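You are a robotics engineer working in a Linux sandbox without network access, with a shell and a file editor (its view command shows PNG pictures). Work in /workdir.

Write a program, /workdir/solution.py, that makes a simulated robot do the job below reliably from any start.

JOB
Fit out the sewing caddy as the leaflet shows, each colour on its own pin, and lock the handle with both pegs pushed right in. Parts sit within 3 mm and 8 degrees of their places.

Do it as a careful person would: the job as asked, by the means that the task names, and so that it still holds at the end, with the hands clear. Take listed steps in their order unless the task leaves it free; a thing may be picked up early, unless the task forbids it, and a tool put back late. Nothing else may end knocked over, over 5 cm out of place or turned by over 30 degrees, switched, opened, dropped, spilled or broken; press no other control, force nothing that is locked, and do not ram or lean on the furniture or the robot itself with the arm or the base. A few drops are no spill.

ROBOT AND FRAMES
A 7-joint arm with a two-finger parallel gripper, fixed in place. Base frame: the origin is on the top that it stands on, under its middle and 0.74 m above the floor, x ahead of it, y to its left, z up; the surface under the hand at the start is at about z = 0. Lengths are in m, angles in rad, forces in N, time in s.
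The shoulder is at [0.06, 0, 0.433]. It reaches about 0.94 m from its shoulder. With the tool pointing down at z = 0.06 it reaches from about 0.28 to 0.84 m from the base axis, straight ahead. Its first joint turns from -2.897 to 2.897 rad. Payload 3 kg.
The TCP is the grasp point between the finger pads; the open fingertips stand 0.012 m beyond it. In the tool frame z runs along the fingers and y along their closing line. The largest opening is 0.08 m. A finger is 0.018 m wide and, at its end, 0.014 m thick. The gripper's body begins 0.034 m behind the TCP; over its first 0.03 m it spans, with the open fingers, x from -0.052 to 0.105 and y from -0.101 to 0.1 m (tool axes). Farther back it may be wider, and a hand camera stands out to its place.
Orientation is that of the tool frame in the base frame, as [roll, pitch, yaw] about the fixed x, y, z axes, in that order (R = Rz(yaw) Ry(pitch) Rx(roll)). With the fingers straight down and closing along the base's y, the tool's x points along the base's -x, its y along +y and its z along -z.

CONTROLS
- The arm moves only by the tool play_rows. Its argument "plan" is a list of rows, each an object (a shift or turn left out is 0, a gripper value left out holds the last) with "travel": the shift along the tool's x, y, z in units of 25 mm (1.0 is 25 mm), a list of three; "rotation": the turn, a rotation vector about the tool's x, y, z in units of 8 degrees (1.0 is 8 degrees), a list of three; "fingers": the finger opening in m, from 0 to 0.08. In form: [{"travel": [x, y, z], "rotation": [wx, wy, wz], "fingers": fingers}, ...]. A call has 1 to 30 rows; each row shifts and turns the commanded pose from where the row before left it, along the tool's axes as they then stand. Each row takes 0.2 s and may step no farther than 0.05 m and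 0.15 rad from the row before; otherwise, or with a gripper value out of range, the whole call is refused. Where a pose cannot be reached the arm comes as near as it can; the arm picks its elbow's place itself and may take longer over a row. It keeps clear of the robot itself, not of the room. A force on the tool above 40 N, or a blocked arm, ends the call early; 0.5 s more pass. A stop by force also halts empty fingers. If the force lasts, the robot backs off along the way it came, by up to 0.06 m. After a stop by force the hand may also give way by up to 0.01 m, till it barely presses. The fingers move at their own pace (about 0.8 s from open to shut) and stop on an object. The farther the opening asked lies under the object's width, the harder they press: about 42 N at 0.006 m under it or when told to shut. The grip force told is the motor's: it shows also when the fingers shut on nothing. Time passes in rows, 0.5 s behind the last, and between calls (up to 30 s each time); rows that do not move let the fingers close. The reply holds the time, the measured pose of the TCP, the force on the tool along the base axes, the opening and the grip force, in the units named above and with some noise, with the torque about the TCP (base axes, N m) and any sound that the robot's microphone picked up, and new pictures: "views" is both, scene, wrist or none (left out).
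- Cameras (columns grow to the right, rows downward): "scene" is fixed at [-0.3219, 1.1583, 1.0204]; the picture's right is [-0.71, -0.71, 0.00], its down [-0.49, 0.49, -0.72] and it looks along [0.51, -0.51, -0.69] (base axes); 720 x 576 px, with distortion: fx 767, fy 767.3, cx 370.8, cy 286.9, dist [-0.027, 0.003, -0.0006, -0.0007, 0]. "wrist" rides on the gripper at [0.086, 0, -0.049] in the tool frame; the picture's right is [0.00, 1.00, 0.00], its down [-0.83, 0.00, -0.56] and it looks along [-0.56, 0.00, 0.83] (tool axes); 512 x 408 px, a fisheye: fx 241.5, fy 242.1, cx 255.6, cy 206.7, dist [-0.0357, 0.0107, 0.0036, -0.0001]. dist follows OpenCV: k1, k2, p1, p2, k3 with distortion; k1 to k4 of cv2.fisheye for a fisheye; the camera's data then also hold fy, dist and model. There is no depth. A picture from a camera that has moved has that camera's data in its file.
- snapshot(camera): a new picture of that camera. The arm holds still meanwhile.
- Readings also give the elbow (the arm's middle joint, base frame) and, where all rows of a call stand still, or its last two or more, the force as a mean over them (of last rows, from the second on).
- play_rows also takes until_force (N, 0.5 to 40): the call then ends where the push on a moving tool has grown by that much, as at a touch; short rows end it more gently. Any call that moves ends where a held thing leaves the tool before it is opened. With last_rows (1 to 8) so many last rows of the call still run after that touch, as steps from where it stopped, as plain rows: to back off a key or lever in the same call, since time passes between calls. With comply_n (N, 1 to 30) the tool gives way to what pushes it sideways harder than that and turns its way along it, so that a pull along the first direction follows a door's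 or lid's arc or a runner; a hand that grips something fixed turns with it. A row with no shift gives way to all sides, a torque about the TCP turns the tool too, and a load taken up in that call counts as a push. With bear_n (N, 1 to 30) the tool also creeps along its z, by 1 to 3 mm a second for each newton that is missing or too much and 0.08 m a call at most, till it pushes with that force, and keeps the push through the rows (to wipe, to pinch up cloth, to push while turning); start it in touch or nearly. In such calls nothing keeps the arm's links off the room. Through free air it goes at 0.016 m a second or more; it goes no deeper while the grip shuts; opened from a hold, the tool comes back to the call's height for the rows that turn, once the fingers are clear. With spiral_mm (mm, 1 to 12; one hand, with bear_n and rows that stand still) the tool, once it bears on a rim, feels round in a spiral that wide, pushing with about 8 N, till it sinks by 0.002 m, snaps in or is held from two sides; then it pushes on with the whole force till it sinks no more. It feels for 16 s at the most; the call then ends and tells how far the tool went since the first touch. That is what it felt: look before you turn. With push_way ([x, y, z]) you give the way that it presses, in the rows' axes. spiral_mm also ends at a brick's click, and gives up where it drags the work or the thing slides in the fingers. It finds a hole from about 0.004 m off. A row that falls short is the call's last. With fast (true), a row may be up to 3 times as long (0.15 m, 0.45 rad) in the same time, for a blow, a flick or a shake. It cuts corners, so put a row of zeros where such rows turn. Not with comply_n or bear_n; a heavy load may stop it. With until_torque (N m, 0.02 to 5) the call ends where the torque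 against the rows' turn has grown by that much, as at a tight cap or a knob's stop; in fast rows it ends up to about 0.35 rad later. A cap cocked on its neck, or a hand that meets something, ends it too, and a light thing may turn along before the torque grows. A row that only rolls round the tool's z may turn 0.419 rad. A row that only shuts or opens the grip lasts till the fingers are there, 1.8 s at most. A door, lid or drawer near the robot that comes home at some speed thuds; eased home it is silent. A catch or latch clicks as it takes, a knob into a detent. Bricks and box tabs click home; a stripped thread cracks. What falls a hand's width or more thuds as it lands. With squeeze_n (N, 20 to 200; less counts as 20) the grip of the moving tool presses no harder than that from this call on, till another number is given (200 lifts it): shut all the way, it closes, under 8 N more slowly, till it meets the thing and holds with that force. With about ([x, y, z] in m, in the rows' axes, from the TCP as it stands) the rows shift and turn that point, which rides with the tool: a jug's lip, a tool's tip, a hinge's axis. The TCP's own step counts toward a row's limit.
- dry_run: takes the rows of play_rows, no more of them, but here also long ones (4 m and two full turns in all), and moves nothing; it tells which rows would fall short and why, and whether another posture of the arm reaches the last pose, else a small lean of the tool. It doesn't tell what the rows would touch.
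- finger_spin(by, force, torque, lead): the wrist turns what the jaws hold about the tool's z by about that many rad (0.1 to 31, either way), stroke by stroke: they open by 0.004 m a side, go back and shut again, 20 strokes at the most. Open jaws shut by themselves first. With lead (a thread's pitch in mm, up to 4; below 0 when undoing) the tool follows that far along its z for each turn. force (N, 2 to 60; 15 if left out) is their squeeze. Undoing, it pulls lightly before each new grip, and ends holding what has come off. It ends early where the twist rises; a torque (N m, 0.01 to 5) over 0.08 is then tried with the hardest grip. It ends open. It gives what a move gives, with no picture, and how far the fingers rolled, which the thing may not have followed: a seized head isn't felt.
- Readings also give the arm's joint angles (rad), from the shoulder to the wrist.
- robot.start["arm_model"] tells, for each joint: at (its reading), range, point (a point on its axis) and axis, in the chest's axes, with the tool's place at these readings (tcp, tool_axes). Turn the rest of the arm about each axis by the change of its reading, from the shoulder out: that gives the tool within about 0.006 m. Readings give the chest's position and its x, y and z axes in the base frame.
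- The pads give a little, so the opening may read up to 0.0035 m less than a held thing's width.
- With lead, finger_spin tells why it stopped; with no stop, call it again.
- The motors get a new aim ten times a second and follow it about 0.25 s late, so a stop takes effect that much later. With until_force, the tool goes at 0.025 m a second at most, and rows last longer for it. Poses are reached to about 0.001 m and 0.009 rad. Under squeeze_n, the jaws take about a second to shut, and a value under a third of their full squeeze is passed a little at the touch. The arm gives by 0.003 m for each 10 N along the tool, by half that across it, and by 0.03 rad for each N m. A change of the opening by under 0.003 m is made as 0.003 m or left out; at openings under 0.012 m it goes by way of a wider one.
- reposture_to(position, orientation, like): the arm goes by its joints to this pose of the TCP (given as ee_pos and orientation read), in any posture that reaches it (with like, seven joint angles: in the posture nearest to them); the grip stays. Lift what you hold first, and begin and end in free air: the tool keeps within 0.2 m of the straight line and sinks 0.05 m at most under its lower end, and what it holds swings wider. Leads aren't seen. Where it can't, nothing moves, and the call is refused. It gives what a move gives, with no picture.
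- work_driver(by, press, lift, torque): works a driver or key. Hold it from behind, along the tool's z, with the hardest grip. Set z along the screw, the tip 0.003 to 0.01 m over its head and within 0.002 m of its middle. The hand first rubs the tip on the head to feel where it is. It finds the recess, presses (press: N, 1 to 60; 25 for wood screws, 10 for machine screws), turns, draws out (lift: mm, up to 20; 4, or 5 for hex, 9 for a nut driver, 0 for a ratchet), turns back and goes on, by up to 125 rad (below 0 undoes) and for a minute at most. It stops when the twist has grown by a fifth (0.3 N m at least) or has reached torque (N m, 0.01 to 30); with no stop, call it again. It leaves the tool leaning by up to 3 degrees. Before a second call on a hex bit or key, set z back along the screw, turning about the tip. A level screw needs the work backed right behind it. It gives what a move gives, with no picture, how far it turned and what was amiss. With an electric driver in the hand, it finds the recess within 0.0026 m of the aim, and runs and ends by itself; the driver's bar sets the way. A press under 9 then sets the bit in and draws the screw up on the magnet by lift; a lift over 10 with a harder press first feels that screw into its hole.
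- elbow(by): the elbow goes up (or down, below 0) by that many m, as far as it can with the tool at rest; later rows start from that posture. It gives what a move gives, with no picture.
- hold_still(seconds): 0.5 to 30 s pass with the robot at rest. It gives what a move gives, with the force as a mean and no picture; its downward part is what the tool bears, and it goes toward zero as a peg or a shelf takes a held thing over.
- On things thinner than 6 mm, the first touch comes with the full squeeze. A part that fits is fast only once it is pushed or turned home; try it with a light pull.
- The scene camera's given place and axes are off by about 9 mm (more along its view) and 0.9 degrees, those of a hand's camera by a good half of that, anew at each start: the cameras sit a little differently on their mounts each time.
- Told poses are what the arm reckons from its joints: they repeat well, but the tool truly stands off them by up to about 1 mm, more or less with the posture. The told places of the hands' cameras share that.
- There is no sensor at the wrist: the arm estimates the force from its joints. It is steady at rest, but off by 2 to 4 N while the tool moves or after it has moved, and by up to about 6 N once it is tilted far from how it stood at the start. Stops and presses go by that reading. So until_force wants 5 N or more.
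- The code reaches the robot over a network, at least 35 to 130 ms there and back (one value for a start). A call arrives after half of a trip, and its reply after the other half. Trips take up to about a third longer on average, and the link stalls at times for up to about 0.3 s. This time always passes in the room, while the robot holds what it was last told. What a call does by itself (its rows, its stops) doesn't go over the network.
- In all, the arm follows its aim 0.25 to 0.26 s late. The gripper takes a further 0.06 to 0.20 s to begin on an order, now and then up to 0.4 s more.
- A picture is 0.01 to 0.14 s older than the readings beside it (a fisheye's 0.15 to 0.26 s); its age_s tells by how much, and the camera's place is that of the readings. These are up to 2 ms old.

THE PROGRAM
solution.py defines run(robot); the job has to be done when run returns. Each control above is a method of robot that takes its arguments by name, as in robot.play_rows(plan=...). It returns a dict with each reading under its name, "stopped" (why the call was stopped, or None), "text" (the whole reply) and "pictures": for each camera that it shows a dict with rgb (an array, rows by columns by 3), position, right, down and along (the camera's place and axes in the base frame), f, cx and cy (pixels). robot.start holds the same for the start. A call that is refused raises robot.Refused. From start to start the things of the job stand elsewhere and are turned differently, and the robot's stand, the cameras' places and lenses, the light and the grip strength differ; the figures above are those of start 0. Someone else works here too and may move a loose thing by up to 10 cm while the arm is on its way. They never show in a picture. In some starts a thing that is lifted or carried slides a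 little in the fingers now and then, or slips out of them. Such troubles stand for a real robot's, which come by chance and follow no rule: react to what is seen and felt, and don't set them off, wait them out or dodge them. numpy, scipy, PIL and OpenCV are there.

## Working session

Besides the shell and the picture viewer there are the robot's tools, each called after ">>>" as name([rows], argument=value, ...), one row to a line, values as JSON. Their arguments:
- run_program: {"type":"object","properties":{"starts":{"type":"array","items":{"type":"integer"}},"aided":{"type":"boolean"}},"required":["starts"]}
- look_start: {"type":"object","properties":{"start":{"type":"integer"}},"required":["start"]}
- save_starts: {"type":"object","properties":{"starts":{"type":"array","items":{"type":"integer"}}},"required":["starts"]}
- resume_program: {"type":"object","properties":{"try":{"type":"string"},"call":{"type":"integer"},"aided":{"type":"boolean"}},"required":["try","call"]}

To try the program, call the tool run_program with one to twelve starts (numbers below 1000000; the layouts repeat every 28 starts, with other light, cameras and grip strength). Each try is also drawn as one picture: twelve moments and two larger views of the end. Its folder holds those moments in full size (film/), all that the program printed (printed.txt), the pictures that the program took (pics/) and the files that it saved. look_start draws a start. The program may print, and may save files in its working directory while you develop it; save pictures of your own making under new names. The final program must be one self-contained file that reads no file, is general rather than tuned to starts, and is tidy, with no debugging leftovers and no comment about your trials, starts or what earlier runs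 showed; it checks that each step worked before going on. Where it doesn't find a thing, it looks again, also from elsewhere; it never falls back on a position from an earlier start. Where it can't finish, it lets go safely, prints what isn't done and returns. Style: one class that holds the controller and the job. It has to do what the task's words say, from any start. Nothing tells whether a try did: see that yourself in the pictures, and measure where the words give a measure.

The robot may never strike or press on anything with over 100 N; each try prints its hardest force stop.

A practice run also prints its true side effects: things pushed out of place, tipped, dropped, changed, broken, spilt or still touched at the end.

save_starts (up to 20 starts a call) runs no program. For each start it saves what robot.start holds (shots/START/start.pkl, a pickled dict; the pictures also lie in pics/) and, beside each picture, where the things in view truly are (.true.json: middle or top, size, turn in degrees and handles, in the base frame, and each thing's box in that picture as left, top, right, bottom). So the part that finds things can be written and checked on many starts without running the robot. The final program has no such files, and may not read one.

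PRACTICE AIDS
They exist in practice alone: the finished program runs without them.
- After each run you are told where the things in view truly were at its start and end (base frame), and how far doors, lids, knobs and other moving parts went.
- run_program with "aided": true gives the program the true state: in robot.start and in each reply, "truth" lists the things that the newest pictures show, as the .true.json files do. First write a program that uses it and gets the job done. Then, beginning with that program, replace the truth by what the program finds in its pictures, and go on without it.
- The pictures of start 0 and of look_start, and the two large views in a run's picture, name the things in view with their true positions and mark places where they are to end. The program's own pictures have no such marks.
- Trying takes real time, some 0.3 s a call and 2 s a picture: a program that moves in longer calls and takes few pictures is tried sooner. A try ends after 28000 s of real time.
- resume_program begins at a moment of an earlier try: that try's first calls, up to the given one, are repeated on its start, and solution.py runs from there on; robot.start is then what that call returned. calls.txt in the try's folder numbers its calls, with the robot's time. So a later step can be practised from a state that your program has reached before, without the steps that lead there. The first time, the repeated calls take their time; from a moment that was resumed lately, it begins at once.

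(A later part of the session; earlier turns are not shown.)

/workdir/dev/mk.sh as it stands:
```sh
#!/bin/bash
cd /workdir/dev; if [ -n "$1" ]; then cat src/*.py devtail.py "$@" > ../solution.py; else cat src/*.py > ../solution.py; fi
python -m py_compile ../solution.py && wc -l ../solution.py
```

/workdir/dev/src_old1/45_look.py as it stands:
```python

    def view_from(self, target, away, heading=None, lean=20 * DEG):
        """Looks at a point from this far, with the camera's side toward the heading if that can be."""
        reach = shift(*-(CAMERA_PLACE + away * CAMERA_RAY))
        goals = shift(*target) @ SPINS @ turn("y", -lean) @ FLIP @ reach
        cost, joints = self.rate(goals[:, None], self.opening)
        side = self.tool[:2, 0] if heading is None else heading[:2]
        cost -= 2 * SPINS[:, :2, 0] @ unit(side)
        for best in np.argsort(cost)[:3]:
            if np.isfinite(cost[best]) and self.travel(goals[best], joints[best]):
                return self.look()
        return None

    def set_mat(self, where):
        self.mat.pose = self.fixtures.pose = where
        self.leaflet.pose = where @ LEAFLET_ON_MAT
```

```bash
cd /workdir/dev; cat src/40_fit.py src/42_find.py src/45_look.py
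```

```text
    # ------------------------------------------------------------ seeing

    def view_of(self, picture, on_hand=True):
        """Prepares a picture. For the hand's camera, its told place and the tool's reading are averaged."""
        light = cv2.GaussianBlur((picture["rgb"].astype(np.float32) / 255) ** GAMMA, (0, 0), 0.6)
        tool = blend(self.tool, told_camera(picture) @ inverse(self.told_mount), 0.5) if on_hand else self.tool
        tones = tones_of(light)
        if on_hand not in self.tints:
            self.tints[on_hand] = mat_tone(tones)
        return SimpleNamespace(
            lens=picture, light=light, tones=tones - self.tints[on_hand], grain=grain_of(light), on_hand=on_hand,
            tool=tool, opening=self.opening, nudge=np.zeros(6),
            slack=slack(0.2, 0.2, 0.07, 0.07) if on_hand else slack(10, 15, 1, 1))

    def look(self):
        """A picture of the hand's camera, taken at rest."""
        self.lead([self.aim] * 2, views="wrist")
        return self.view_of(self.reply["pictures"]["wrist"])

    def camera(self, view):
        return (view.tool @ self.mount if view.on_hand else told_camera(view.lens)) @ twist(view.nudge)

    @staticmethod
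    def placed(item, view):
        return view.tool @ item.pose if item.held else item.pose

    def in_sight(self, points, view):
        """Which points lie in the picture and behind no known thing."""
        camera, lens = self.camera(view), view.lens
        pixels, eye = project(lens, camera, points), camera[:3, 3]
        seen = ((pixels > 4) & (pixels < np.array(view.light.shape[1::-1]) - 5)).all(1)
        if view.on_hand:
            seen &= norm(pixels - (lens["cx"], lens["cy"]), axis=1) < 1.01 * lens["f"]
        screens = [(other.shape, self.placed(other, view)) for other in self.things
                   if other.pose is not None and other is not self.table and other is not self.rests]
        for shape, where in screens + [(BODY, view.tool), (fingers(view.opening), view.tool)]:
            rays = points[seen] - eye
            seen[seen] = cast(shape, where, eye, unit(rays))[0] > norm(rays, axis=1) - 1.5 * MM
        return seen

    def edges(self, item, view, spacing=3.5):
        """The visible points and directions of a thing's outline, about `spacing` pixels apart."""
        where, eye = self.placed(item, view), self.camera(view)[:3, 3]
        away = max(norm(apply(where, item.shape.middle) - eye), 1.2 * item.shape.radius)
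        points, tangents = outline(item.shape, where, eye, spacing * away / view.lens["f"])
        points = apply(where, points)
        seen = self.in_sight(points, view)
        return points[seen], tangents[seen] @ where[:3, :3].T

    def match(self, view, camera, points, tangents, reach):
        """Finds the best edge within `reach` pixels across each outline point.

        Gives how far it is, how that changes as the point moves, and how much it is to be trusted.
        """
        pixels = project(view.lens, camera, points)
        spans = (project(view.lens, camera, points[:, None] + 1e-6 * np.eye(3)) - pixels[:, None]) / 1e-6
        ways = unit((spans * tangents[..., None]).sum(1))
        normals = ways[:, ::-1] * (1, -1)
        ticks = np.arange(-reach - 1, reach + 1.01, 0.5)
        lines = pixels[:, None] + ticks[:, None] * normals[:, None]
        profile = sum(sample(view.light, lines + side * ways[:, None]) for side in (-1.2, 0, 1.2)) / 3
        profile /= (profile.mean((1, 2), keepdims=True) + 0.003) ** 0.7
        slope = norm(profile[:, 2:] - profile[:, :-2], axis=2)
        before, peak, after = slope[:, :-2], slope[:, 1:-1], slope[:, 2:]
        merit = peak * (peak >= before) * (peak > after) * np.exp(-2 * (ticks[2:-2] / reach) ** 2)
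        best = np.arange(len(points)), merit.argmax(1)
        between = 0.25 * (before - after)[best] / ((before - 2 * peak + after)[best] - 1e-9)
        offsets = ticks[2:-2][best[1]] + np.clip(between, -0.5, 0.5)
        trust = np.clip((peak[best] - 0.04) / 0.16, 0, 1) * (merit[best] > 0) / (1 + (4 * offsets / reach) ** 2)
        return offsets, (spans * normals[:, None]).sum(2), trust

    def refine(self, slacks, views, reaches=(4, 3, 2, 1.5), calibrate=False):
        """Fits things, given as pairs with their slack, to the edges in the views.

        With `calibrate`, the place of the hand's camera is fitted too, helped by the finger pads.
        """
        sigma = np.concatenate([given for _, given in slacks] + [view.slack for view in views]
                               + [slack(6, 8, 0.7, 0.7) if calibrate else FIXED])
        moved = np.array([np.zeros(6) for _ in slacks] + [view.nudge for view in views] + [np.zeros(6)])
        for reach in reaches:
            normal, pull = np.diag(sigma ** -2), -moved.ravel() / sigma ** 2
            pivots = [pose(place=apply(item.pose, item.shape.middle)) for item, _ in slacks]
            for j, view in enumerate(views, len(slacks)):
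                marks = [(*self.edges(item, view), i, item.held) for i, (item, _) in enumerate(slacks)]
                if calibrate and view.on_hand:
                    points, tangents = pad_edges(view.opening)
                    marks.append((apply(view.tool, points), tangents @ view.tool[:3, :3].T, None, True))
                for points, tangents, i, held in marks:
                    camera = view.tool @ self.mount if held and view.on_hand else self.camera(view)
                    offsets, slopes, trust = self.match(view, camera, points, tangents, reach)
                    jacobian = np.zeros((len(points), len(moved), 6))
                    if i is not None:
                        jacobian[:, i] = levers(view.tool @ pivots[i] if held else pivots[i], points, slopes)
                    jacobian[:, j] = -levers(camera, points, slopes) * (not held)
                    jacobian[:, -1] = -levers(camera, points, slopes) * view.on_hand
                    jacobian = jacobian.reshape(-1, len(sigma))
                    normal += jacobian.T @ (jacobian * trust[:, None])
                    pull += jacobian.T @ (trust * offsets)
            steps = np.linalg.solve(normal, pull).reshape(-1, 6)
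            moved += steps
            for (item, _), pivot, step in zip(slacks, pivots, steps):
                item.pose = pivot @ twist(step) @ inverse(pivot) @ item.pose
            for view, nudge in zip(views, moved[len(slacks):]):
                view.nudge = nudge.copy()
            self.mount = self.mount @ twist(steps[-1])

    # ------------------------------------------------------------ finding

    def colour_match(self, item, view, offsets):
        """How well a thing's faces show their colours, less what shows of its own colour around it."""
        camera, where, shape = self.camera(view), self.placed(item, view), item.shape
        eye, middle = camera[:3, 3], apply(where, shape.middle)
        rays = unit(apply(along(middle - eye, middle), DISC * shape.radius) - eye)
        depth, faces = cast(shape, where, eye, rays)
        spots = eye + rays * np.where(faces < 0, norm(middle - eye), depth)[:, None]
        seen = self.in_sight(spots, view)
        spots, faces, rays = spots[seen], faces[seen], rays[seen]
        if shape is THIMBLE:
            dull = mirrored(shape, where, spots, faces, rays)[:, 2] < 0
            faces[dull & (np.array(shape.colours)[faces] == "shine")] = -1
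        tones = sample(view.tones, project(view.lens, camera, spots + offsets[:, None]))
        colours = np.array([COLOURS[name] for name in shape.colours])
        inside = likeness(tones[:, faces >= 0], colours[faces[faces >= 0]]).sum(1)
        beside = likeness(tones[:, faces < 0], np.array(COLOURS[item.mark[0]])).sum(1) if item.mark else 0
        return inside / ((faces >= 0).sum() + beside + 1)

    def agreement(self, item, views, offsets=np.zeros((1, 3)), by_edges=0.5):
        """How well the views show the thing, from 0 to 1, with its pose shifted by each of the offsets."""
        edge, colour, count = np.zeros(len(offsets)), np.zeros(len(offsets)), 0
        for view in views:
            points, tangents = self.edges(item, view, max(2.5, 60 * item.shape.radius))
            if len(points) > 4:
                camera = self.camera(view)
                ahead, pixels = (project(view.lens, camera, points + step * tangents) for step in (1e-5, 0))
                dx, dy = unit(ahead - pixels).T
                grain = sample(view.grain, project(view.lens, camera, points + offsets[:, None]))
                edge += (grain * np.c_[dx * dx - dy * dy, 2 * dx * dy]).sum((1, 2))
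                colour += self.colour_match(item, view, offsets) * len(points)
                count += len(points)
        item.shown = count
        return np.maximum(edge, 0) ** by_edges * colour ** (1 - by_edges) / (count + 6 * len(views))

    def best_of(self, item, views, guesses, step, layers=(0,), keep=3):
        """Tries the guesses, each shifted over a grid of this step, and gives the best poses."""
        offsets = np.array(list(product(range(-3, 4), range(-3, 4), layers))) * step
        tried = []
        for item.pose in guesses:
            scores = self.agreement(item, views, offsets)
            tried.append((scores.max(), shift(*offsets[scores.argmax()]) @ item.pose))
        return [where for _, where in sorted(tried, key=lambda pair: -pair[0])[:keep]]

    def polish(self, item, views, guesses, freedom):
        """Fits the thing from each guess and keeps the best; gives its agreement."""
        fitted = []
        for item.pose in guesses:
            self.refine([(item, freedom)], views, (5, 4, 3, 2))
            fitted.append((self.agreement(item, views)[0], item.pose))
        score, item.pose = max(fitted, key=lambda pair: pair[0])
        return score

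    def ground_plan(self, views, heights):
        """Level grids round the robot, and a function that tells how the views agree on a colour there."""
        grid = np.stack(np.meshgrid(*GROUND, heights, indexing="ij"), -1)
        points, sightings, voters = grid.reshape(-1, 3), [], np.full(grid.size // 3, 0.5)
        within = self.mat.pose is None or distance(WORKPLACE, self.mat.pose, points) < 0
        for view in views:
            camera = self.camera(view)
            near = np.flatnonzero(within & (norm(points - camera[:3, 3], axis=1) < (0.55 if view.on_hand else 3)))
            near = near[self.in_sight(points[near], view)]
            sightings.append((near, sample(view.tones, project(view.lens, camera, points[near]))))
            voters[near] += 1

        def votes(colour):
            total = np.zeros(len(points))
            for seen, tones in sightings:
                total[seen] += likeness(tones, np.array(COLOURS[colour]))
            return (total / voters).reshape(grid.shape[:3]).max(2)

        return grid[:, :, 0] * (1, 1, 0), votes

    def find_oblong(self, views, colour, half, height):
        """The two poses, a half turn apart, of the oblong that is most of this colour and least of the table's."""
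        grid, votes = self.ground_plan(views, [height])
        evidence, fits = votes(colour) - 0.7 * votes("table") - 0.05, []
        ticks = np.arange(-round(norm(half) / CELL), round(norm(half) / CELL) + 1) * CELL
        window = np.dstack(np.meshgrid(ticks, ticks, indexing="ij"))
        for spin in (turn("z", angle) for angle in np.arange(0, 180, 1.5) * DEG):
            sums = cv2.filter2D(evidence, -1, (np.abs(window @ spin[:2, :2]) < half).all(2).astype(float))
            fits.append((sums.max(), shift(*grid.reshape(-1, 3)[sums.argmax()]) @ spin))
        return max(fits, key=lambda fit: fit[0])[1] @ HALF_TURNS

    def find_mat(self, views):
        """Finds the mat and, by the leaflet on it, which way it faces; gives the lesser agreement."""
        self.set_mat(None)
        fits = []
        for where in self.find_oblong(views, "mat", MAT.boxes[1, 1, :2], MAT_TOP * MM):
            self.set_mat(where)
            fits.append((min(self.agreement(item, views, by_edges=0)[0] for item in (self.mat, self.leaflet)), where))
        score, where = max(fits, key=lambda fit: fit[0])
        self.set_mat(where)
        return score

    def set_mat(self, where):
        self.mat.pose = self.table.pose = self.rests.pose = where
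        self.leaflet.pose = None if where is None else where @ LEAFLET_ON_MAT

    def find_caddy(self, views):
        self.caddy.pose = None
        self.follow_caddy()
        places = self.find_oblong(views, "felt", CADDY.boxes[0, 1, :2], (MAT_TOP + FLOOR) * MM)
        guesses = [shift(z=7.5 * MM) @ place @ turn("z", k * DEG) for place in places for k in (-3, 0, 3)]
        if self.polish(self.caddy, views, self.best_of(self.caddy, views, guesses, 3 * MM), slack(5, 3, 2, 3)) < SEEN:
            self.caddy.pose = None
        self.follow_caddy()

    def follow_caddy(self):
        for part in self.parts:
            if part.fitted is not None:
                part.pose = None if self.caddy.pose is None else self.caddy.pose @ part.fitted

    def find_pads(self, views):
        """Sets the hand's camera roughly, so that the dark pads show where they should."""
        ticks = np.arange(-15, 15.1, 1.5) * MM
        offsets, contrast = np.array(list(product(ticks, repeat=3))), 0
        for view in views:
            points = pad_edges(view.opening)[0] - offsets[:, None]
            outer, inner = (sample(view.tones[..., 2], project(view.lens, self.mount, points + side * PAD_NORMALS))
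                            for side in SIDES)
            contrast = contrast + (outer - inner).mean(1)
        self.mount = shift(*offsets[contrast.argmax()]) @ self.mount
        self.refine([], views, (3, 2), calibrate=True)

    def ground(self, points):
        """How high the table, the mat, its rests or the caddy are at these points."""
        eye = points.mean(0) + 3 * UP
        rays = unit(points - eye)
        return eye[2] + rays[:, 2] * np.min([cast(item.shape, item.pose, eye, rays)[0]
                                             for item in (self.table, self.mat, self.rests, self.caddy)], 0)

    def rested(self, part, axis, place):
        """The pose of a small part with its axis that way, its mark over the place and its foot on the ground."""
        where = along(axis, place - part.mark[1] * MM * axis)
        return shift(z=self.ground(place[None])[0] - apply(where, part.points)[:, 2].min()) @ where

    def blobs(self, part, grid, votes):
        """The places where a small part's colour shows most as a patch of its size, clear of known things."""
        votes, size = cv2.GaussianBlur(votes(part.mark[0]), (0, 0), 0.7), round(part.shape.radius / CELL) + 1
        ring = cv2.circle(np.zeros((2 * size + 1,) * 2, np.uint8), (size, size), size, 1)
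        votes, places = (votes - 0.85 * cv2.dilate(votes, ring)).ravel(), grid.reshape(-1, 3)
        columns = places + np.arange(0.012, 0.1, 0.015)[:, None, None] * UP
        for other in self.obstacles():
            if other.name not in ("table", "mat", "rests", "caddy"):
                votes[distance(other.shape, other.pose, columns, 0.01).min(0) < 4 * MM] = 0
        for _ in range(5):
            best = votes.argmax()
            yield places[best], votes[best]
            votes[norm(places - places[best], axis=1) < 18 * MM] = 0

    def fit_small(self, part, views, place):
        """Fits a small part in any attitude that it could keep at this place; gives its agreement."""
        level = np.ptp(self.ground(place + part.shape.radius * SPINS[:, :3, 0])) < 2 * MM
        guesses = [self.rested(part, axis, place) for axis in ATTITUDES[:2 + len(SPINS) if level else None]]
        fits = []
        for guess in self.best_of(part, views, guesses, 2.5 * MM, (-1.5, 0, 1.5), keep=4):
            score, axis = self.polish(part, views, [guess], LOOSE), part.pose[:3, 2]
            if abs(axis[2]) > np.cos((30 if level else 6) * DEG):
                middle = apply(part.pose, (0, 0, part.mark[1] * MM))
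                score = self.polish(part, views, [self.rested(part, UP * np.sign(axis[2]), middle)], RESTING)
            elif abs(axis[2]) > 0.25:
                score *= 0.6 if level else 0.9
            fits.append((score, part.pose))
        score, part.pose = max(fits, key=lambda fit: fit[0])
        return score

    def find_small(self, part, views, plan):
        fits = []
        for place, strength in self.blobs(part, *plan):
            if fits and (fits[-1][0] > SURE or strength < 0.25 * fits[0][2]):
                break
            fits.append((self.fit_small(part, views, place), part.pose, strength))
        part.fits = fits
        score, part.pose, _ = max(fits, key=lambda fit: fit[0] * max(fit[2], 0) ** 0.2)
        return score

    def find_long(self, part, views):
        """Finds a divider or the handle where it last was or, at first, in its rest."""
        guess = self.mat.pose @ part.rest if part.last is None else part.last
        guesses = self.best_of(part, views, [guess @ turn("z", k * DEG) for k in (-4, -2, 0, 2, 4)], 2.5 * MM, keep=2)
        return self.polish(part, views, guesses, slack(2, 0.5, 1, 2))

    def find_parts(self, parts, views):
        """Finds these parts in the views; those that don't show are left without a pose."""
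        for part in parts:
            part.pose = None
        plan = self.ground_plan(views, np.array([12, 25, 45, 70]) * MM)
        for part in sorted(parts, key=lambda part: -part.shape.radius):
            part.score = score = self.find_small(part, views, plan) if part.mark else self.find_long(part, views)
            part.sure = score > SURE and abs(part.pose[2, 2]) > 0.99 and part.shape is not THIMBLE
            part.pose, part.last = (part.pose, part.pose) if score > SEEN else (None, part.last)

    def track(self, item, view, ways, freedom):
        """Refits a thing that may have slid a little along these ways; gives its agreement."""
        offsets = np.array(list(product(range(-5, 6), repeat=len(ways)))) @ ways * 2 * MM
        scores = self.agreement(item, [view], offsets @ view.tool[:3, :3].T if item.held else offsets)
        if scores.max() > 1.3 * scores[norm(offsets, axis=1) < 2.1 * MM].max():
            item.pose = shift(*offsets[scores.argmax()]) @ item.pose
        self.refine([(item, freedom)], [view], (5, 3, 2, 1.5))
        return self.agreement(item, [view])[0]

    # ------------------------------------------------------------ looking round

    def look_at(self, target, away, side, slope):
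        """A list of one picture of a level frame's origin, from that side; empty if the hand can't get there."""
        ray = (target @ turn("z", side * DEG) @ turn("y", slope * DEG))[:3, 2]
        goals = along(-ray, target[:3, 3] + away * ray) @ SPINS @ inverse(GAZE)
        cost, joints = self.rate(goals[:, None], self.opening)
        cost += 0.15 * np.abs(joints - self.joints).max(1)
        for best in np.argsort(cost)[:3]:
            if np.isfinite(cost[best]) and (route := self.route(goals[best], joints[best])):
                self.follow(route)
                return [self.look()]
        return []

    def look_round(self, point, away):
        target = pose(self.mat.pose[:3, :3], point)
        return [view for side in (-45, 45, 135, 225)
                for view in self.look_at(target, away, side, 30) or self.look_at(target, away + 0.03, side, 10)]

    def tour(self):
        """Pictures of the whole workplace; the fingers' changing gap helps to place the camera."""
        views = []
        for ((x, y), away, side, slope), opening in zip(TOUR, TOUR_OPENINGS):
            if abs(opening - self.opening) > 5 * MM:
                self.grip(opening)
            views += self.look_at(self.mat.pose @ shift(x * MM, y * MM, 0.02), away * MM, side, slope)
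        require(len(views) > 3, "the hand cannot get round the mat")
        return views

    def locate_mat(self):
        """Finds the mat in the scene's picture, with the arm moved aside if need be."""
        picture = self.robot.start["pictures"]["scene"]
        for aside in (0.25, -0.25, 0, None):
            self.tints.clear()
            if self.find_mat([self.view_of(picture, on_hand=False)]) > 0.12:
                return
            self.set_mat(None)
            require(aside is not None, "the mat is not to be seen")
            goal = shift(*HUB) @ shift(0, aside, 0.4) @ turn("y", np.pi)
            self.travel(goal, self.postures(goal[None])[0][0])
            picture = self.robot.snapshot(camera="scene")["pictures"]["scene"]

    def survey(self):
        """Finds the mat, the caddy and the parts, and learns how the hand's camera sits."""
        self.locate_mat()
        for part in self.parts:
            part.pose = None if part.mark else self.mat.pose @ part.rest
        views = self.tour()
        self.find_pads(views)
        require(self.find_mat(views) > 0.12, "the mat is not to be seen from the hand")
        guesses = [self.mat.pose @ turn("z", k * DEG) for k in (-1, 0, 1)]
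        self.polish(self.mat, views, self.best_of(self.mat, views, guesses, 3 * MM, keep=1), slack(5, 0.3, 0.1, 1))
        self.set_mat(self.mat.pose)
        self.find_caddy(views)
        require(self.caddy.pose is not None, "the caddy is not to be seen")
        self.refine([(self.caddy, slack(3, 2, 2, 1))], views, (4, 3, 2, 1.5), calibrate=True)
        self.find_parts(self.parts, views)

    def lose(self, part, why):
        part.last, part.pose, part.sure = part.pose, None, False
        raise RuntimeError(f"the {part.name} {why}")

    def search(self, part):
        """Looks closely round a part's last place, and all over if it isn't there."""
        if part.last is not None:
            self.grip(0.08)
            target = apply(part.last, part.shape.middle) * (1, 1, 0) + 0.02 * UP
            self.find_parts([part], self.look_round(target, 0.14 + part.shape.radius if part.pose is not None else 0.22))
        if part.pose is None:
            self.find_parts([part], self.tour())
        require(part.pose is not None, f"the {part.name} is not to be seen")

    def check_caddy(self, view):
        """Refits the caddy, or finds it anew if it has been moved."""
        last = self.caddy.pose
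        if self.track(self.caddy, view, np.eye(3)[:2], STEADY) < SEEN:
            self.find_caddy(self.look_round(last[:3, 3], 0.33))
            self.caddy.pose = last if self.caddy.pose is None else self.caddy.pose
            self.follow_caddy()
            raise RuntimeError("the caddy was not where it had been")
        self.follow_caddy()
```

```bash
cd /workdir/dev; cat src/50_plan.py src/60_hand.py src/70_job.py
```

```text
    # ------------------------------------------------------------ planning

    def best_way(self, part, places, paths, opening, extra=0):
        cost, joints = self.rate(np.stack(paths, 1), opening, part)
        best = np.argmin(cost + extra)
        return Way((cost + extra)[best], places[best], paths[0][best], joints[best])

    def best_pick(self, part, hold):
        """The best way to take the part with this hold.

        A divider may be rocked a little in its rests, which lets the hand lean off what is near.
        """
        places, extra = part.pose @ part.alike, 0
        if "divider" in part.name:
            places, extra = (part.pose @ ROCKS[:, None] @ part.alike).reshape(-1, 4, 4), np.arange(6) > 1
        goals = places @ hold.pose
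        backs = [goals @ shift(z=-HOVER * share) for share in (1, 0.5, 0.2)]
        return self.best_way(part, places, [*backs, shift(z=0.04) @ goals, goals], hold.width + PLAY, extra)

    def best_place(self, part, hold, errand):
        """The best of an errand's places to bring the part to, coming along its z or from above."""
        goals = errand.places @ hold.pose
        backs = [errand.places @ shift(z=errand.entry * share) @ hold.pose for share in (1, 0.5)]
        first = errand.places @ shift(z=errand.entry + 12 * MM) @ hold.pose if errand.entry else shift(z=0.02) @ goals
        paths = [first, *backs, shift(z=0.04) @ first, goals @ shift(z=-0.03), goals]
        return self.best_way(part, errand.places, paths, hold.width + 5 * MM)

    def plan(self, part, errands):
        """The hold and the errand that together cost least, or None."""
        picks, best = {}, Plan(np.inf, None, None, None)
        tilts = [hold.cost + tilt_cost(part.pose @ part.alike @ hold.pose).min() for hold in part.holds]
        floors = [(tilt + errand.cost + tilt_cost(errand.places @ hold.pose).min(), k, errand)
                  for k, (tilt, hold) in enumerate(zip(tilts, part.holds)) for errand in errands]
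        for floor, k, errand in sorted(floors, key=lambda row: row[0]):
            if floor + 0.3 >= best.cost:
                break
            hold = part.holds[k]
            if k not in picks:
                picks[k] = self.best_pick(part, hold)
            cost = hold.cost + picks[k].cost + errand.cost
            if cost < best.cost:
                cost += self.best_place(part, hold, errand).cost
                best = min(best, Plan(cost, hold, picks[k], errand), key=lambda plan: plan.cost)
        return best if best.hold else None

    def seating(self, part):
        """The errand of bringing the part to its seat. A peg stops short, for the hand to clear the handle."""
        short = 10 * MM * (part.shape is PEG)
        return Errand(0, self.caddy.pose @ part.seat @ shift(z=short) @ part.alike[:len(SPINS)], part.entry - short)

    def free_spots(self, part, hand=None):
        """Level poses on the mat, first those where the part is most clear of things and of a hand at this pose."""
        spots = (self.mat.pose @ SPOTS[:, None] @ (SPINS[:1] if part.mark else SPINS[:12:2])).reshape(-1, 4, 4)
        points = apply(spots, part.points[::len(part.points) // 60])
        on_mat = distance(MAT, self.mat.pose, points * (1, 1, 0) + 7 * MM * UP).max(1) < 0
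        points = np.hstack([points, points * (1, 1, 0) + 40 * MM * UP])
        cost = np.where(on_mat, (norm((spots[:, :3, 3] - self.pivots[0])[:, :2], axis=1) - 0.5) ** 2 / 2, np.inf)
        for other in self.obstacles() + [thing("hand", PALM, hand)] * (hand is not None):
            if other is not part and other is not self.mat and other is not self.table:
                ample = 0.04 if other is self.rests or other is self.leaflet and not part.mark else 0.14
                room = distance(other.shape, other.pose, points, ample).min(1)
                cost += np.where(room > 6 * MM, (1 - room / ample) ** 2 * ample, np.inf)
        return spots[[k for k in np.argsort(cost)[:36:3] if np.isfinite(cost[k])]]

    def shifting(self, part, hand=None):
        """Errands of putting the part down in a free spot: upright, nearly upright or on its side."""
        tipping = np.arctan2(part.points[:, 0].max(), part.shape.middle[2])
        stands = [(0, 0), (1.5, 0.3 * tipping), (3.5, 0.55 * tipping), (8, 90 * DEG)] if part.mark else [(0, 0)]
        spots, errands = self.free_spots(part, hand), []
        for cost, tilt in [(0, 90 * DEG)] if part.shape is PEG else stands:
            stand = shift(z=-apply(turn("y", tilt), part.points)[:, 2].min()) @ turn("y", tilt) @ HALF_TURNS
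            places = spots[:, None, None] @ (SPINS[::2] if part.mark else SPINS[:1])[:, None] @ stand
            errands += [Errand(7 + 8 * part.shifts + cost + k / 2, places[k:k + 3].reshape(-1, 4, 4), 0)
                        for k in range(0, len(spots), 3)]
        return errands

    # ------------------------------------------------------------ handling

    def take(self, part, plan):
        """Picks the part up, after a last look at it."""
        _, hold, width = plan.hold
        variant = inverse(part.pose) @ plan.pick.where
        self.grip(width + PLAY)
        self.travel(plan.pick.first, plan.pick.joints)
        if self.track(part, self.look(), np.eye(3)[:2], RESTING) < SEEN:
            self.lose(part, "is not where it had been")
        goal = part.pose @ variant @ hold
        self.move(goal @ shift(z=-HOVER / 2), rest=1)
        self.feel(goal, 2 * MM, 8)
        if gap(self.tool, goal)[0] > 3 * MM:
            self.lose(part, "cannot be got at")
        self.grip(0)
        if not -4.5 * MM < self.opening - width < 4.5 * MM:
            self.lose(part, "did not come between the fingers")
        part.pose = twist(untwist(inverse(self.tool) @ goal) * (1, 0, 1, 0, 1, 0)) @ inverse(hold)
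        part.held = True
        self.move(shift(z=25 * MM) @ self.aim, pace=3 * MM, rest=0)

    def let_go(self, part):
        part.pose, part.held = self.tool @ part.pose, False

    def release(self, part):
        self.let_go(part)
        self.grip(self.opening + 6 * MM)
        self.move(self.aim @ shift(z=-40 * MM), pace=4 * MM)

    def check_hold(self, part, view):
        require(self.track(part, view, np.eye(3)[::2], IN_HAND) > SEEN, f"the {part.name} sits badly in the fingers")

    def carry(self, part, errands):
        """Carries the held part to just before the best of the errands' places, and gives that place."""
        hold = Hold(0, inverse(part.pose), self.opening)
        ways = [(self.best_place(part, hold, errand), errand.cost) for errand in errands]
        way = min(ways, key=lambda pair: pair[0].cost + pair[1])[0]
        require(np.isfinite(way.cost), f"the hand cannot bring the {part.name} to its place")
        self.travel(way.first, way.joints)
        return way.where

    def insert(self, part):
        """Carries the part to its seat and puts it in, feeling round if it meets a rim."""
        errand = self.seating(part)
        seat, entry = inverse(self.caddy.pose) @ self.carry(part, [errand]), errand.entry

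        def goal(back, aside=(0, 0)):
            return self.caddy.pose @ seat @ shift(*aside, back) @ inverse(part.pose)

        def short():
            return (inverse(self.caddy.pose @ seat) @ self.tool @ part.pose)[2, 3]

        for aside in [None, *PROBES]:
            view = self.look()
            self.check_caddy(view)
            self.check_hold(part, view)
            if aside is None:
                self.move(goal(entry + 4 * MM), pace=2 * MM)
                continue
            self.move(goal(entry + 3 * MM, aside), pace=2 * MM)
            self.feel(goal(-1 * MM, aside), 1.5 * MM, 8)
            if short() < max(entry - 6 * MM, entry / 2):
                for force in (12, 18, 24):
                    if short() > 1.5 * MM:
                        self.lead([goal(short() - 2.5 * MM, beside) for beside in [*SWIRL, (0, 0), (0, 0)]])
                        self.feel(goal(-force * GIVE), 1.5 * MM, force)
                return self.release(part)
            self.move(goal(entry + 4 * MM, aside), pace=2 * MM)
        raise RuntimeError(f"the {part.name} does not go in")

    def set_down(self, part, errands):
        place = self.carry(part, errands)
        self.track(part, self.look(), np.eye(3)[::2], IN_HAND)
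        goal = place @ inverse(part.pose)
        self.move(shift(z=8 * MM) @ goal, pace=3 * MM)
        self.feel(shift(z=-1.5 * MM) @ goal, 1 * MM, 6)
        self.release(part)
        part.pose, part.last, part.sure, part.shifts = place, place, False, part.shifts + 1

    def press(self, part):
        """Pushes a part that has started in its seat home, with the shut fingertips."""
        back, opening = self.off_seat(part)[1], 8 * MM * (part.shape is BOBBIN)
        errand = Errand(0, self.caddy.pose @ part.seat @ part.alike[:len(SPINS)], max(back, 1 * MM))
        top = shift(20 * MM * (part.shape is CROSS_DIVIDER), 0, part.points[:, 2].max())
        holds = [top @ turn("y", lean) @ FLIP @ shift(-8 * MM * np.sign(lean), 0, -11 * MM) for lean in LEANS]
        way, hold = min(((self.best_place(part, Hold(0, hold, opening - 5 * MM), errand), hold) for hold in holds),
                        key=lambda pair: pair[0].cost)
        require(np.isfinite(way.cost), f"the fingers cannot get behind the {part.name}")
        self.grip(opening)
        self.travel(way.first, way.joints)
        self.move(way.where @ shift(z=back + 4 * MM) @ hold, pace=3 * MM)
        self.feel(way.where @ shift(z=-6 * MM) @ hold, 1 * MM, 20)
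        self.move(way.first, pace=3 * MM)
        self.grip(0.06)
        self.move(self.aim @ shift(z=-30 * MM))

    def off_seat(self, part):
        """How far the part's middle is beside its seat and back from it, and how far it is tilted."""
        where = inverse(self.caddy.pose @ part.seat) @ part.pose
        offset = apply(where, part.shape.middle) - part.shape.middle
        tilt = min(slant(axis) for axis in (where @ part.alike)[:, :3, 2])
        return norm(offset[:2]), offset[2], tilt if part.mark else max(tilt, np.arccos(min(abs(where[0, 0]), 1)))

    def check_seat(self, part):
        """Measures how the part that was just let go sits; a long one is looked at from its side too."""
        views = [self.look()]
        self.check_caddy(views[0])
        seat = self.caddy.pose @ part.seat
        if not part.mark:
            target = seat @ shift(*part.shape.middle)
            views += self.look_at(target, 0.22, -90, 40) or self.look_at(target, 0.22, 90, 40)
        part.pose = seat @ part.alike[np.argmin([gap(seat @ other, part.pose)[1] for other in part.alike])]
        axis = seat[:3, 2]
        part.pose = shift(*axis * 4 * MM) @ part.pose
        freedom = np.r_[0.4 * MM + 3 * MM * np.abs(axis), [2 * DEG] * 3]
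        offsets = np.arange(-4, part.entry / MM)[:, None] * MM * axis
        part.pose = shift(*offsets[self.agreement(part, views, offsets).argmax()]) @ part.pose
        if self.polish(part, views, [part.pose], freedom) < SEEN:
            self.lose(part, "is not in its seat")

    # ------------------------------------------------------------ the job

    def make_way(self, part):
        """Moves off the one loose part that keeps the hand from this one."""
        loose = [other for other in self.parts if other is not part and other.fitted is None and other.pose is not None]
        for other in sorted(loose, key=lambda other: gap(other.pose, part.pose)[0] - other.shape.radius)[:3]:
            where, other.pose = other.pose, None
            plan = self.plan(part, [self.seating(part), *self.shifting(part)])
            other.pose = where
            if plan := plan and self.plan(other, self.shifting(other, plan.pick.where @ plan.hold.pose)):
                self.take(other, plan)
                self.set_down(other, [plan.errand])
                return self.search(other)
        raise RuntimeError(f"there is no way to grasp the {part.name}")

    def advance(self, part):
        """Does the next thing that the part needs; tells whether it then is home."""
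        if not part.sure:
            self.search(part)
            part.sure = True
        beside, back, tilt = self.off_seat(part)
        if beside > 3 * MM or tilt > 8 * DEG or back > part.entry - 2 * MM:
            plan = self.plan(part, [self.seating(part), *self.shifting(part)])
            if not plan:
                return self.make_way(part)
            self.take(part, plan)
            if not plan.errand.entry:
                return self.set_down(part, [plan.errand])
            self.insert(part)
        else:
            self.press(part)
        self.check_seat(part)
        beside, back, tilt = self.off_seat(part)
        return beside < 2.5 * MM and back < (1 if part.shape is PEG else 1.8) * MM and tilt < 6 * DEG

    def recover(self):
        """Gets the hand free after a mishap, putting down what it holds."""
        for part in self.in_hand():
            self.set_down(part, self.shifting(part))
        if self.tool[2, 3] < 0.15:
            self.grip(self.opening + PLAY)
            self.feel(self.aim @ shift(z=-40 * MM), 4 * MM, 15)

    def install(self, part):
        """Gets one part into its seat, starting afresh after each mishap."""
        self.whim = 0
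        for _ in range(ATTEMPTS):
            try:
                if self.advance(part):
                    part.fitted = inverse(self.caddy.pose) @ part.pose
                    return True
            except RuntimeError as mishap:
                print(f"{part.name}: {mishap}")
                self.whim += 0.7
                self.recover()
        return False

    def run(self):
        self.survey()
        self.fit_out()

    def fit_out(self):
        for part in self.parts:
            if part.fitted is None and not self.install(part):
                break


def run(robot):
    CaddyFitter(robot).run()
```

```bash
cd /workdir/dev; cat devtail.py x_res.py x_all.py x_sur.py lib.py ov.py fake.py
```

```text
import pickle, time, traceback, functools
np.set_printoptions(precision=1,suppress=True,linewidth=200)
def fmt(T):
    return np.r_[T[:3,3]*1e3,np.degrees(Rotation.from_matrix(T[:3,:3]).as_euler('xyz'))]
def truth(r):
    T=r.get('truth',[]);return T['things'] if isinstance(T,dict) else T
def mat_from_truth(T):
    g={t['name']:t for t in T}
    l=np.array(g['long divider']['centre']);h=np.array(g['carrying handle']['centre'])
    yaw=np.arctan2(*(h-l)[1::-1])-np.arctan2(-105,-338)
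    return shift(l[0],l[1],0)@turn('z',yaw)@shift(0,-0.0155,0)
def caddy_truth(T):
    c=[t for t in T if t['name']=='sewing caddy'][0]
    return shift(*c['centre'])@turn('z',c['yaw']*DEG)@shift(z=-0.033)
NAMES={'sewing caddy':'caddy','pincushion':'pincushion','steel thimble':'thimble','needle case':'needle case','wound bobbin':'bobbin','carrying handle':'handle','locking peg':'peg','long divider':'long divider','cross divider':'cross divider',**{c+' cotton reel':c+' reel' for c in PINS}}
LOG,STATES,TRACE=[],[],[None]
def say(*a):
    if TRACE[0]:print(*a,file=TRACE[0],flush=True)
class Proxy:
    def __init__(s,robot):
        s.r=robot;s.start=robot.start;s.Refused=robot.Refused;s.keep('start',{},robot.start)
    def keep(s,name,kw,reply):
        r=dict(reply);r['pictures']={}
        for k,p in (reply.get('pictures') or {}).items():
            p['call']=len(LOG);r['pictures'][k]={**p,'rgb':cv2.imencode('.png',p['rgb'],[cv2.IMWRITE_PNG_COMPRESSION,1])[1]}
        LOG.append((name,kw,r))
        odd=[k[:60] for k in reply if 'out of reach' in k]+[str(reply[k])[:60] for k in reply if 'sound' in k and reply[k]]
        if reply.get('stopped') or odd:say('      #%d'%(len(LOG)-1),name,(reply.get('stopped') or '')[:70],odd or '','F',reply.get('wrist_force'))
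    def __getattr__(s,name):
        def call(**kw):
            try:reply=getattr(s.r,name)(**kw)
            except s.Refused as e:
                say('      REFUSED',name,str(e)[:150]);LOG.append((name,kw,{'refused':str(e)}));raise
            s.keep(name,kw,reply);return reply
        return call
def err(F,item,view=None):
    """estimate less truth, in mm"""
    if item.pose is None:return 'none'
    W=F.placed(item,view or SimpleNamespace(tool=F.tool));c=apply(W,item.shape.middle if item is not F.caddy else (0,0,.033))
    for _,_,r in LOG[::-1]:
        T=[t for t in truth(r) if NAMES.get(t['name'])==item.name] if r.get('pictures') else []
        if T:
            t=min(T,key=lambda t:norm(c-t['centre']))
            dy=(np.degrees(np.arctan2(W[1,0],W[0,0]))-t['yaw']+90)%180-90
            return 'err%s tilt %.0f/%.0f'%((c-t['centre'])*1e3,np.degrees(slant(W[:3,2])),t['tilt'])+('' if item.mark else ' dyaw %.1f'%dy)
        if view is not None and r.get('pictures'):break
    return 'at%s tilt %.0f'%((c*1e3).round(),np.degrees(slant(W[:3,2])))
def state(F,tag,items,views):
    STATES.append(dict(call=len(LOG)-1,tag=tag,items=[F.things.index(i) if False else [k for k,t in enumerate(F.things) if t is i][0] for i in items],mount=F.mount,tints=dict(F.tints),
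        views=[(v.lens.get('call',0),v.on_hand,v.nudge.copy()) for v in views],things=[{k:v for k,v in vars(t).items() if k in('pose','held','last','sure','fitted','shifts')} for t in F.things]))
    return 's%d'%(len(STATES)-1)
def wrap(name,before=None,after=None):
    if not hasattr(CaddyFitter,name):return
    f=getattr(CaddyFitter,name)
    @functools.wraps(f)
    def g(F,*a,**k):
        t=time.process_time()
        if before:before(F,*a)
        r=f(F,*a,**k)
        F.cpu=time.process_time()-t
        if after:after(F,r,*a)
        return r
    setattr(CaddyFitter,name,g)
def now(F):return '#%d t%.0f'%(len(LOG)-1,F.reply['time'])
def tilt_of(T):return np.degrees(slant(-T[:3,2]))
def dump():pickle.dump((LOG,STATES),open('log.pkl','wb'))
def traced():
    wrap('install',lambda F,p:say('==',p.name,now(F),state(F,'install',[p],[])),lambda F,r,p:say('  ->',r,'cpu %.0f'%F.cpu))
    for n in 'take insert press set_down search shift_aside make_way'.split():
        wrap(n,lambda F,p,*a,n=n:say(' ',n,p.name,now(F),state(F,n,[p],[])))
    wrap('recover',lambda F:say('  recover',now(F)))
    wrap('plan',None,lambda F,r,p,*a:say('  plan',p.name,'cpu %.0f'%F.cpu,r and 'cost %.1f hold %s pick cost %.1f tilt %.0f errand %.1f'%(r.cost,fmt(r.hold.pose).round(),r.pick.cost,tilt_of(r.pick.first),r.errand.cost)))
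    wrap('take',None,lambda F,r,p,*a:say('    width %.1f force %s'%(F.opening*1e3,F.reply['gripper_force'])))
    wrap('track',None,lambda F,r,p,v,*a:say('    track',p.name,'held'*p.held,'%.2f'%r,err(F,p,v),state(F,'track',[p],[v])))
    wrap('find_parts',None,lambda F,r,P,V:[say('    found',state(F,'find',P,V),'cpu %.0f'%F.cpu)]+[say('     ',p.name,'%.2f'%(F.agreement(p,V)[0] if p.pose is not None else 0),err(F,p)) for p in P])
    wrap('find_caddy',None,lambda F,r,V:say('    caddy',err(F,F.caddy),state(F,'caddy',[F.caddy],V)))
    wrap('release',lambda F,p:say('    release',now(F),'off',np.array(F.off_seat(SimpleNamespace(**{**vars(p),'pose':F.tool@p.pose})))*(1e3,1e3,1/DEG),'F',F.reply['wrist_force']))
    wrap('polish',None,lambda F,r,p,V,*a:setattr(F,'polished',(r,V)))
    wrap('check_seat',None,lambda F,r,p:say('    seat %.2f'%F.polished[0],np.array(F.off_seat(p))*(1e3,1e3,1/DEG),err(F,p,F.polished[1][0]),state(F,'seat',[p],F.polished[1])))
    wrap('lose',lambda F,p,why:say('    LOSE',p.name,why,now(F),state(F,'lose',[p],[])))
    global require
    def require(c,o):
        if not c:say('    FAIL',o);raise RuntimeError(o)
def dev_run(robot,job=None):
    TRACE[0]=open('trace.txt','w');traced();F=CaddyFitter(Proxy(robot))
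    try:(job or CaddyFitter.run)(F)
    except Exception:
        say(traceback.format_exc());print(traceback.format_exc()[-400:])
    finally:say('END',now(F),'cpu %.0f'%time.process_time());state(F,'end',[],[]);dump()
def resumed(robot,run,k,job=None):
    """goes on from state k of a run (resume_program at that state's call)"""
    L,S=pickle.load(open(f'/workdir/runs/{run}/log.pkl','rb'));st=S[k];first=dict(L[0][2]);now_=robot.start
    first['pictures']={k:{**p,'rgb':cv2.imdecode(p['rgb'],1)} for k,p in first['pictures'].items()}
    class R:
        start=first
        def __getattr__(s,n):return getattr(robot,n)
    def go(F):
        F.mount,F.tints=st['mount'],dict(st['tints']);F.robot.keep('resume',{},now_);F.note(now_);F.aim=F.tool
        for t,d in zip(F.things,st['things']):vars(t).update(d)
        (job or CaddyFitter.fit_out)(F)
    dev_run(R(),go)
def run(robot):resumed(robot,'021_start2',134)
def run(robot):dev_run(robot)
def job(F):
    F.survey()
    for p in F.parts:
        if not p.sure:
            try:F.search(p)
            except RuntimeError as e:say(e)
def run(robot):dev_run(robot,job)
import sys,glob,pickle,time,os,json;sys.path.insert(0,'/workdir/dev')
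_src=''.join(open(f).read() for f in sorted(glob.glob('/workdir/dev/src/*.py')))
open('/workdir/dev/built.py','w').write(_src)
exec(compile(_src,'/workdir/dev/built.py','exec'))
exec(compile(open('/workdir/dev/devtail.py').read(),'/workdir/dev/devtail.py','exec'))
np.set_printoptions(precision=2,suppress=True,linewidth=200)
def offline(start):
    return CaddyFitter(SimpleNamespace(start=start))
def draw(F,v,items,zoom=2,size=None,at=None):
    im=cv2.resize((255*(v.lens['rgb']/255.)**0.7).astype(np.uint8)[:,:,::-1],None,fx=zoom,fy=zoom,interpolation=cv2.INTER_CUBIC);U=[np.zeros((0,2))]
    for it in items:
        if it.pose is None:continue
        P,T=F.edges(it,v,8/zoom);uv=project(v.lens,F.camera(v),P);U.append(uv)
        for u in uv:cv2.circle(im,tuple(np.round(((u+0.5)*zoom-0.5)*4).astype(int)),4,(0,255,0),-1,cv2.LINE_AA,2)
    if size:
        c=(project(v.lens,F.camera(v),at) if at is not None else np.vstack(U).mean(0) if len(np.vstack(U)) else np.zeros(2))*zoom
        return cv2.getRectSubPix(im,size if isinstance(size,tuple) else (size,size),(float(c[0]),float(c[1])))
    return im
def label(im,t): return cv2.putText(im.copy(),str(t),(4,16),0,0.5,(0,255,255),1,cv2.LINE_AA)
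def show(ims,nc=1):
    h=max(i.shape[0] for i in ims);w=max(i.shape[1] for i in ims)
    ims=[cv2.copyMakeBorder(i,0,h-i.shape[0],0,w-i.shape[1],0) for i in ims]
    while len(ims)%nc: ims.append(ims[0]*0)
    cv2.imwrite('/workdir/pics/a.png',np.vstack([np.hstack(ims[i:i+nc]) for i in range(0,len(ims),nc)]))
SURVEYS={int(f.split('start')[1].split('/')[0]):f for f in sorted(glob.glob('/workdir/runs/00[89]_start*/log.pkl')) if 'start8' not in f}
def load(s):
    L=pickle.load(open(SURVEYS[s],'rb'));F=offline(L[0]);V=[]
    for r in L[1:]:
        F.note(r);V.append(F.view_of(r['pictures']['wrist']));V[-1].opening=r['width']
    return F,V,L
def shot(s):
    st=pickle.load(open(f'/workdir/shots/{s}/start.pkl','rb'));F=offline(st)
    T=json.load(open(glob.glob(f'/workdir/shots/{s}/pics/*scene*.true.json')[0]));T=T['things'] if isinstance(T,dict) else T
    return F,T,st
def why(F,G,opening,part=None):
    out=[]
    for nm,pts in (('palm',F.palm_points),('tips',skin(fingers(opening),4.5*MM))):
        P=apply(G,pts)
        for o in F.obstacles():
            if o is part and nm=='tips':continue
            d=distance(o.shape,o.pose,P,.02)
            if d.min()<(.008 if nm=='palm' else .002):out.append('%s/%s %.0f@%s'%(nm,o.name,d.min()*1e3,(pts[d.argmin()]*1e3).round().astype(int)))
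    j,m=F.postures(G[None]);return 'm%.2f q4 %.2f '%(m[0],j[0,3])+'; '.join(out)
def folder(run):
    a,_,b=run.partition('_');return glob.glob(f'/workdir/runs/{a}_start{b}' if b else f'/workdir/runs/{a}_*')[0]
def replay(run):
    return pickle.load(open(folder(run)+'/log.pkl','rb'))
def reply(L,n):
    r=dict(L[n][2]);r['pictures']={k:{**p,'rgb':cv2.imdecode(p['rgb'],1)} for k,p in r['pictures'].items()};return r
def view_at(F,L,n,on_hand=True):
    k=max(k for k in range(n+1) if 'ee_pos' in L[k][2]);held=[(p,p.held) for p in F.parts]
    for p,_ in held:p.held=False
    F.note(L[k][2])
    for p,h in held:p.held=h
    return F.view_of(reply(L,n)['pictures']['wrist' if on_hand else 'scene'],on_hand)
def restore(L,st):
    F=offline(reply(L,0));F.mount=st['mount'];F.tints=dict(st['tints']);V=[]
    for n,on_hand,nudge in st['views']:
        V.append(view_at(F,L,n,on_hand));V[-1].nudge=nudge.copy()
    F.note(L[max(k for k in range(st['call']+1) if 'ee_pos' in L[k][2])][2])
    for t,d in zip(F.things,st['things']):vars(t).update(d)
    LOG[:]=L[:st['call']+1]
    return F,V,[F.things[k] for k in st['items']]
"""ov.py RUN_START "state indices" zoom ncol [size]: overlays of logged fits (size: crop round the item)"""
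from lib import *
L,S=replay(sys.argv[1]);ims=[];zoom=float(sys.argv[3])
for k in eval(sys.argv[2]):
    F,V,items=restore(L,S[k])
    for v in V:
        it=items[-1]
        if len(sys.argv)>5:im=draw(F,v,items,zoom,int(sys.argv[5]),apply(F.placed(it,v) if it.pose is not None else it.last,it.shape.middle))
        else:im=draw(F,v,items,zoom)
        ims.append(label(im,'s%d #%d'%(k,v.lens.get('call',0))))
show(ims,int(sys.argv[4]))
"""kinematic stand-in with oracle vision, to test planning: python fake.py "starts" [seed] [-v]"""
from lib import *
class Refused(Exception):pass
def world(n,seed=0):
    F,T,st=shot(n);M=mat_from_truth(T);rng=np.random.default_rng(seed*1000+n);W={}
    c=[t for t in T if t['name']=='sewing caddy'][0];C=caddy_truth(T)
    for t in T:
        if t['name']=='sewing caddy':continue
        ks=[k for k,p in enumerate(F.parts) if p.name==NAMES[t['name']] and k not in W];k=ks[0]
        if t['name']=='cross divider':k=1 if apply(inverse(M),t['centre'])[0]>-.245 else 2
        p=F.parts[k];y=t['yaw']*DEG
        if t['name']=='locking peg':R=along((np.cos(y),np.sin(y),0.155 if t['centre'][2]<.024 else -0.0),(0,0,0))
        elif t['tilt']>3:R=turn('z',y+np.pi/2*(1 if seed%2 else -1) if t['tilt']>60 and seed<2 else rng.uniform(0,6.3))@turn('y',t['tilt']*DEG)
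        else:R=turn('z',y)
        W[k]=shift(*t['centre'])@R@shift(*-p.shape.middle)
        if t['name']=='locking peg':W[k]=shift(z=0.001)@W[k]
    T2=shot(int(rng.integers(28)))[1];M2=mat_from_truth(T2);t=[t for t in T2 if 'peg' in t['name']][0]
    c=apply(inverse(M2),t['centre'])*(-1,1,1);y=np.pi-(t['yaw']*DEG-np.arctan2(M2[1,0],M2[0,0]))
    if c[2]<.024:c[1]-=0.02*(c[1]<-.23)
    W[15]=M@shift(*c)@along((np.cos(y),np.sin(y),0.155*(c[2]<.024)),(0,0,.001))@shift(*-PEG.middle)
    return st,M,C,W
class Fake:
    Refused=Refused
    def __init__(s,st):
        s.start=st;s.K=offline(st);s.T=s.K.tool;s.j=s.K.joints;s.w=st['width'];s.t=0;s.n=0;s.looks=0;s.hits={}
    def reply(s):
        j,m=s.K.postures(s.T[None],s.j[None]);s.j=j[0];s.n+=1
        r={'orientation':list(Rotation.from_matrix(s.T[:3,:3]).as_euler('xyz')),'ee_pos':list(s.T[:3,3]),'joint angles':list(s.j),'width':s.w,'stopped':None,'time':s.t,'wrist_force':[0,0,0],'gripper_force':0,'pictures':{}}
        if m[0]<0:r['out of reach']=1;s.hits['reach '+s.F.doing]=0
        return r
    def clash(s):
        F=s.F
        for nm,pts in (('palm',F.palm_points),('tips',skin(fingers(s.w),5*MM)),*[('load',apply(p.pose,p.points)) for p in F.in_hand()]):
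            for o in F.obstacles():
                if nm=='tips' and o is F.active:continue
                if nm=='load' and (o in (F.caddy,F.rests,F.mat,F.table) or o.name in('long divider','handle') and 'insert' in F.doing):continue
                d=distance(o.shape,o.pose,apply(s.T,pts),.01).min()
                if d<-.0005:k='%s:%s/%s'%(F.doing,nm,o.name);s.hits[k]=min(s.hits.get(k,0),round(float(d)*1e3,1))
    def play_rows(s,plan,views=None,until_force=None):
        assert 1<=len(plan)<=30
        for k,r in enumerate(plan):
            t=np.array(r.get('travel',[0,0,0]))*.025;w=np.array(r.get('rotation',[0,0,0]))*8*DEG;assert norm(t)<=.05 and norm(w)<=.15
            s.T=s.T@twist(np.r_[t,w]);s.t+=.2
            if 'fingers' in r:s.w=r['fingers'] if r['fingers']>0 else s.F.width*(s.F.doing.endswith('take'));s.t+=.8
            if k%3==0 or k==len(plan)-1:s.clash()
        s.t+=.5;return s.reply()
    def reposture_to(s,position,orientation,like):
        s.T=pose(Rotation.from_euler('xyz',orientation).as_matrix(),position);s.j=np.array(like);s.t+=2.5;return s.reply()
class Oracle(CaddyFitter):
    doing='survey';active=None;verbose=False
    def look(F):F.lead([F.aim]*2);F.robot.looks+=1;return None
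    def survey(F):
        _,M,C,W=F.world;F.set_mat(M)
        for p in F.parts:p.pose=None if p.mark else M@p.rest
        F.notes.append('tour %d'%len(F.tour()));F.caddy.pose=C
        for k,p in enumerate(F.parts):p.pose=p.last=W[k];p.sure=abs(p.pose[2,2])>.99 and p.shape is not THIMBLE and p.shape is not PEG
    def find_parts(F,parts,views):
        for p in parts:
            if len(views)<3:F.notes.append('%s %d views'%(p.name,len(views)))
            if p.pose is None:p.pose=p.last
    def track(F,*a):return .6
    def check_caddy(F,*a):pass
    def check_seat(F,p):F.look()
    def final_check(F):return []
    def press(F,p):
        F.doing=p.name+' press';CaddyFitter.press(F,p);p.pose=F.caddy.pose@p.seat
    def take(F,p,plan):
        F.active=p;F.doing=p.name+' take';F.width=plan.hold.width;rest=plan.cost-plan.hold.cost-plan.pick.cost-plan.errand.cost
        if F.verbose or plan.cost>7:F.notes.append('%s %.0f+%.1f(t%.0f)+%.1f+e%.0f'%(p.name,plan.hold.cost,plan.pick.cost,tilt_of(plan.pick.first),rest,plan.errand.cost))
        CaddyFitter.take(F,p,plan)
    def insert(F,p):
        F.doing=p.name+' insert';CaddyFitter.insert(F,p)
    def set_down(F,p,places):
        F.doing=p.name+' down';CaddyFitter.set_down(F,p,places);a=slant(p.pose[:3,2])
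        F.notes.append('DOWN %s t%.0f'%((apply(inverse(F.mat.pose)@p.pose,p.shape.middle)[:2]*1e3).round().astype(int),a/DEG))
        if 1*DEG<a<35*DEG:p.pose=p.last=F.rested(p,UP,apply(p.pose,(0,0,p.mark[1]*MM)))
    def recover(F):
        F.fails=getattr(F,'fails',0)+1
        if F.fails==1:pickle.dump((F.mat.pose,F.tool,F.joints,F.opening,[(t.pose,t.held) for t in F.things],getattr(F,'goal',None)),open('/tmp/fail%d.pkl'%F.n,'wb'))
        if F.fails>2:raise KeyboardInterrupt
        CaddyFitter.recover(F)
    def travel(F,*a):F.goal=a;CaddyFitter.travel(F,*a)
def failed(n):
    F=shot(n)[0];M,F.tool,F.joints,F.opening,W,goal=pickle.load(open('/tmp/fail%d.pkl'%n,'rb'));F.set_mat(M)
    for t,(p,h) in zip(F.things,W):t.pose,t.held=p,h
    return F,goal
def sim(n,seed=0,verbose=False):
    w=world(n,seed);R=Fake(w[0]);F=Oracle(R);R.F=F;F.world=w;F.n=n;F.notes=[];F.verbose=verbose;t0=time.time()
    import io,contextlib;out=io.StringIO()
    with contextlib.redirect_stdout(out):
        try:F.run()
        except KeyboardInterrupt:pass
        except Exception:print(traceback.format_exc()[-600:])
    lines=out.getvalue().strip().split('\n');lines=list(dict.fromkeys(lines))
    print(n,'fitted',sum(p.fitted is not None for p in F.parts),'calls',R.n,'looks',R.looks,'t %.0f'%R.t,'cpu %.0f'%(time.time()-t0),'|','; '.join(n for n in F.notes if n!='tour 10')[:600],'|',R.hits or '','|',' / '.join(lines)[:700],flush=True)
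    return F
if __name__=='__main__':
    for n in eval(sys.argv[1]):sim(n,int(sys.argv[2]) if len(sys.argv)>2 else 0,'-v' in sys.argv)
```

```bash
cd /workdir/dev; ./mk.sh x_res.py; (OMP_NUM_THREADS=1 nohup python fake.py "range(28)" 0 > /tmp/fake0.txt 2>&1 &)
```

```text
1450 ../solution.py
```

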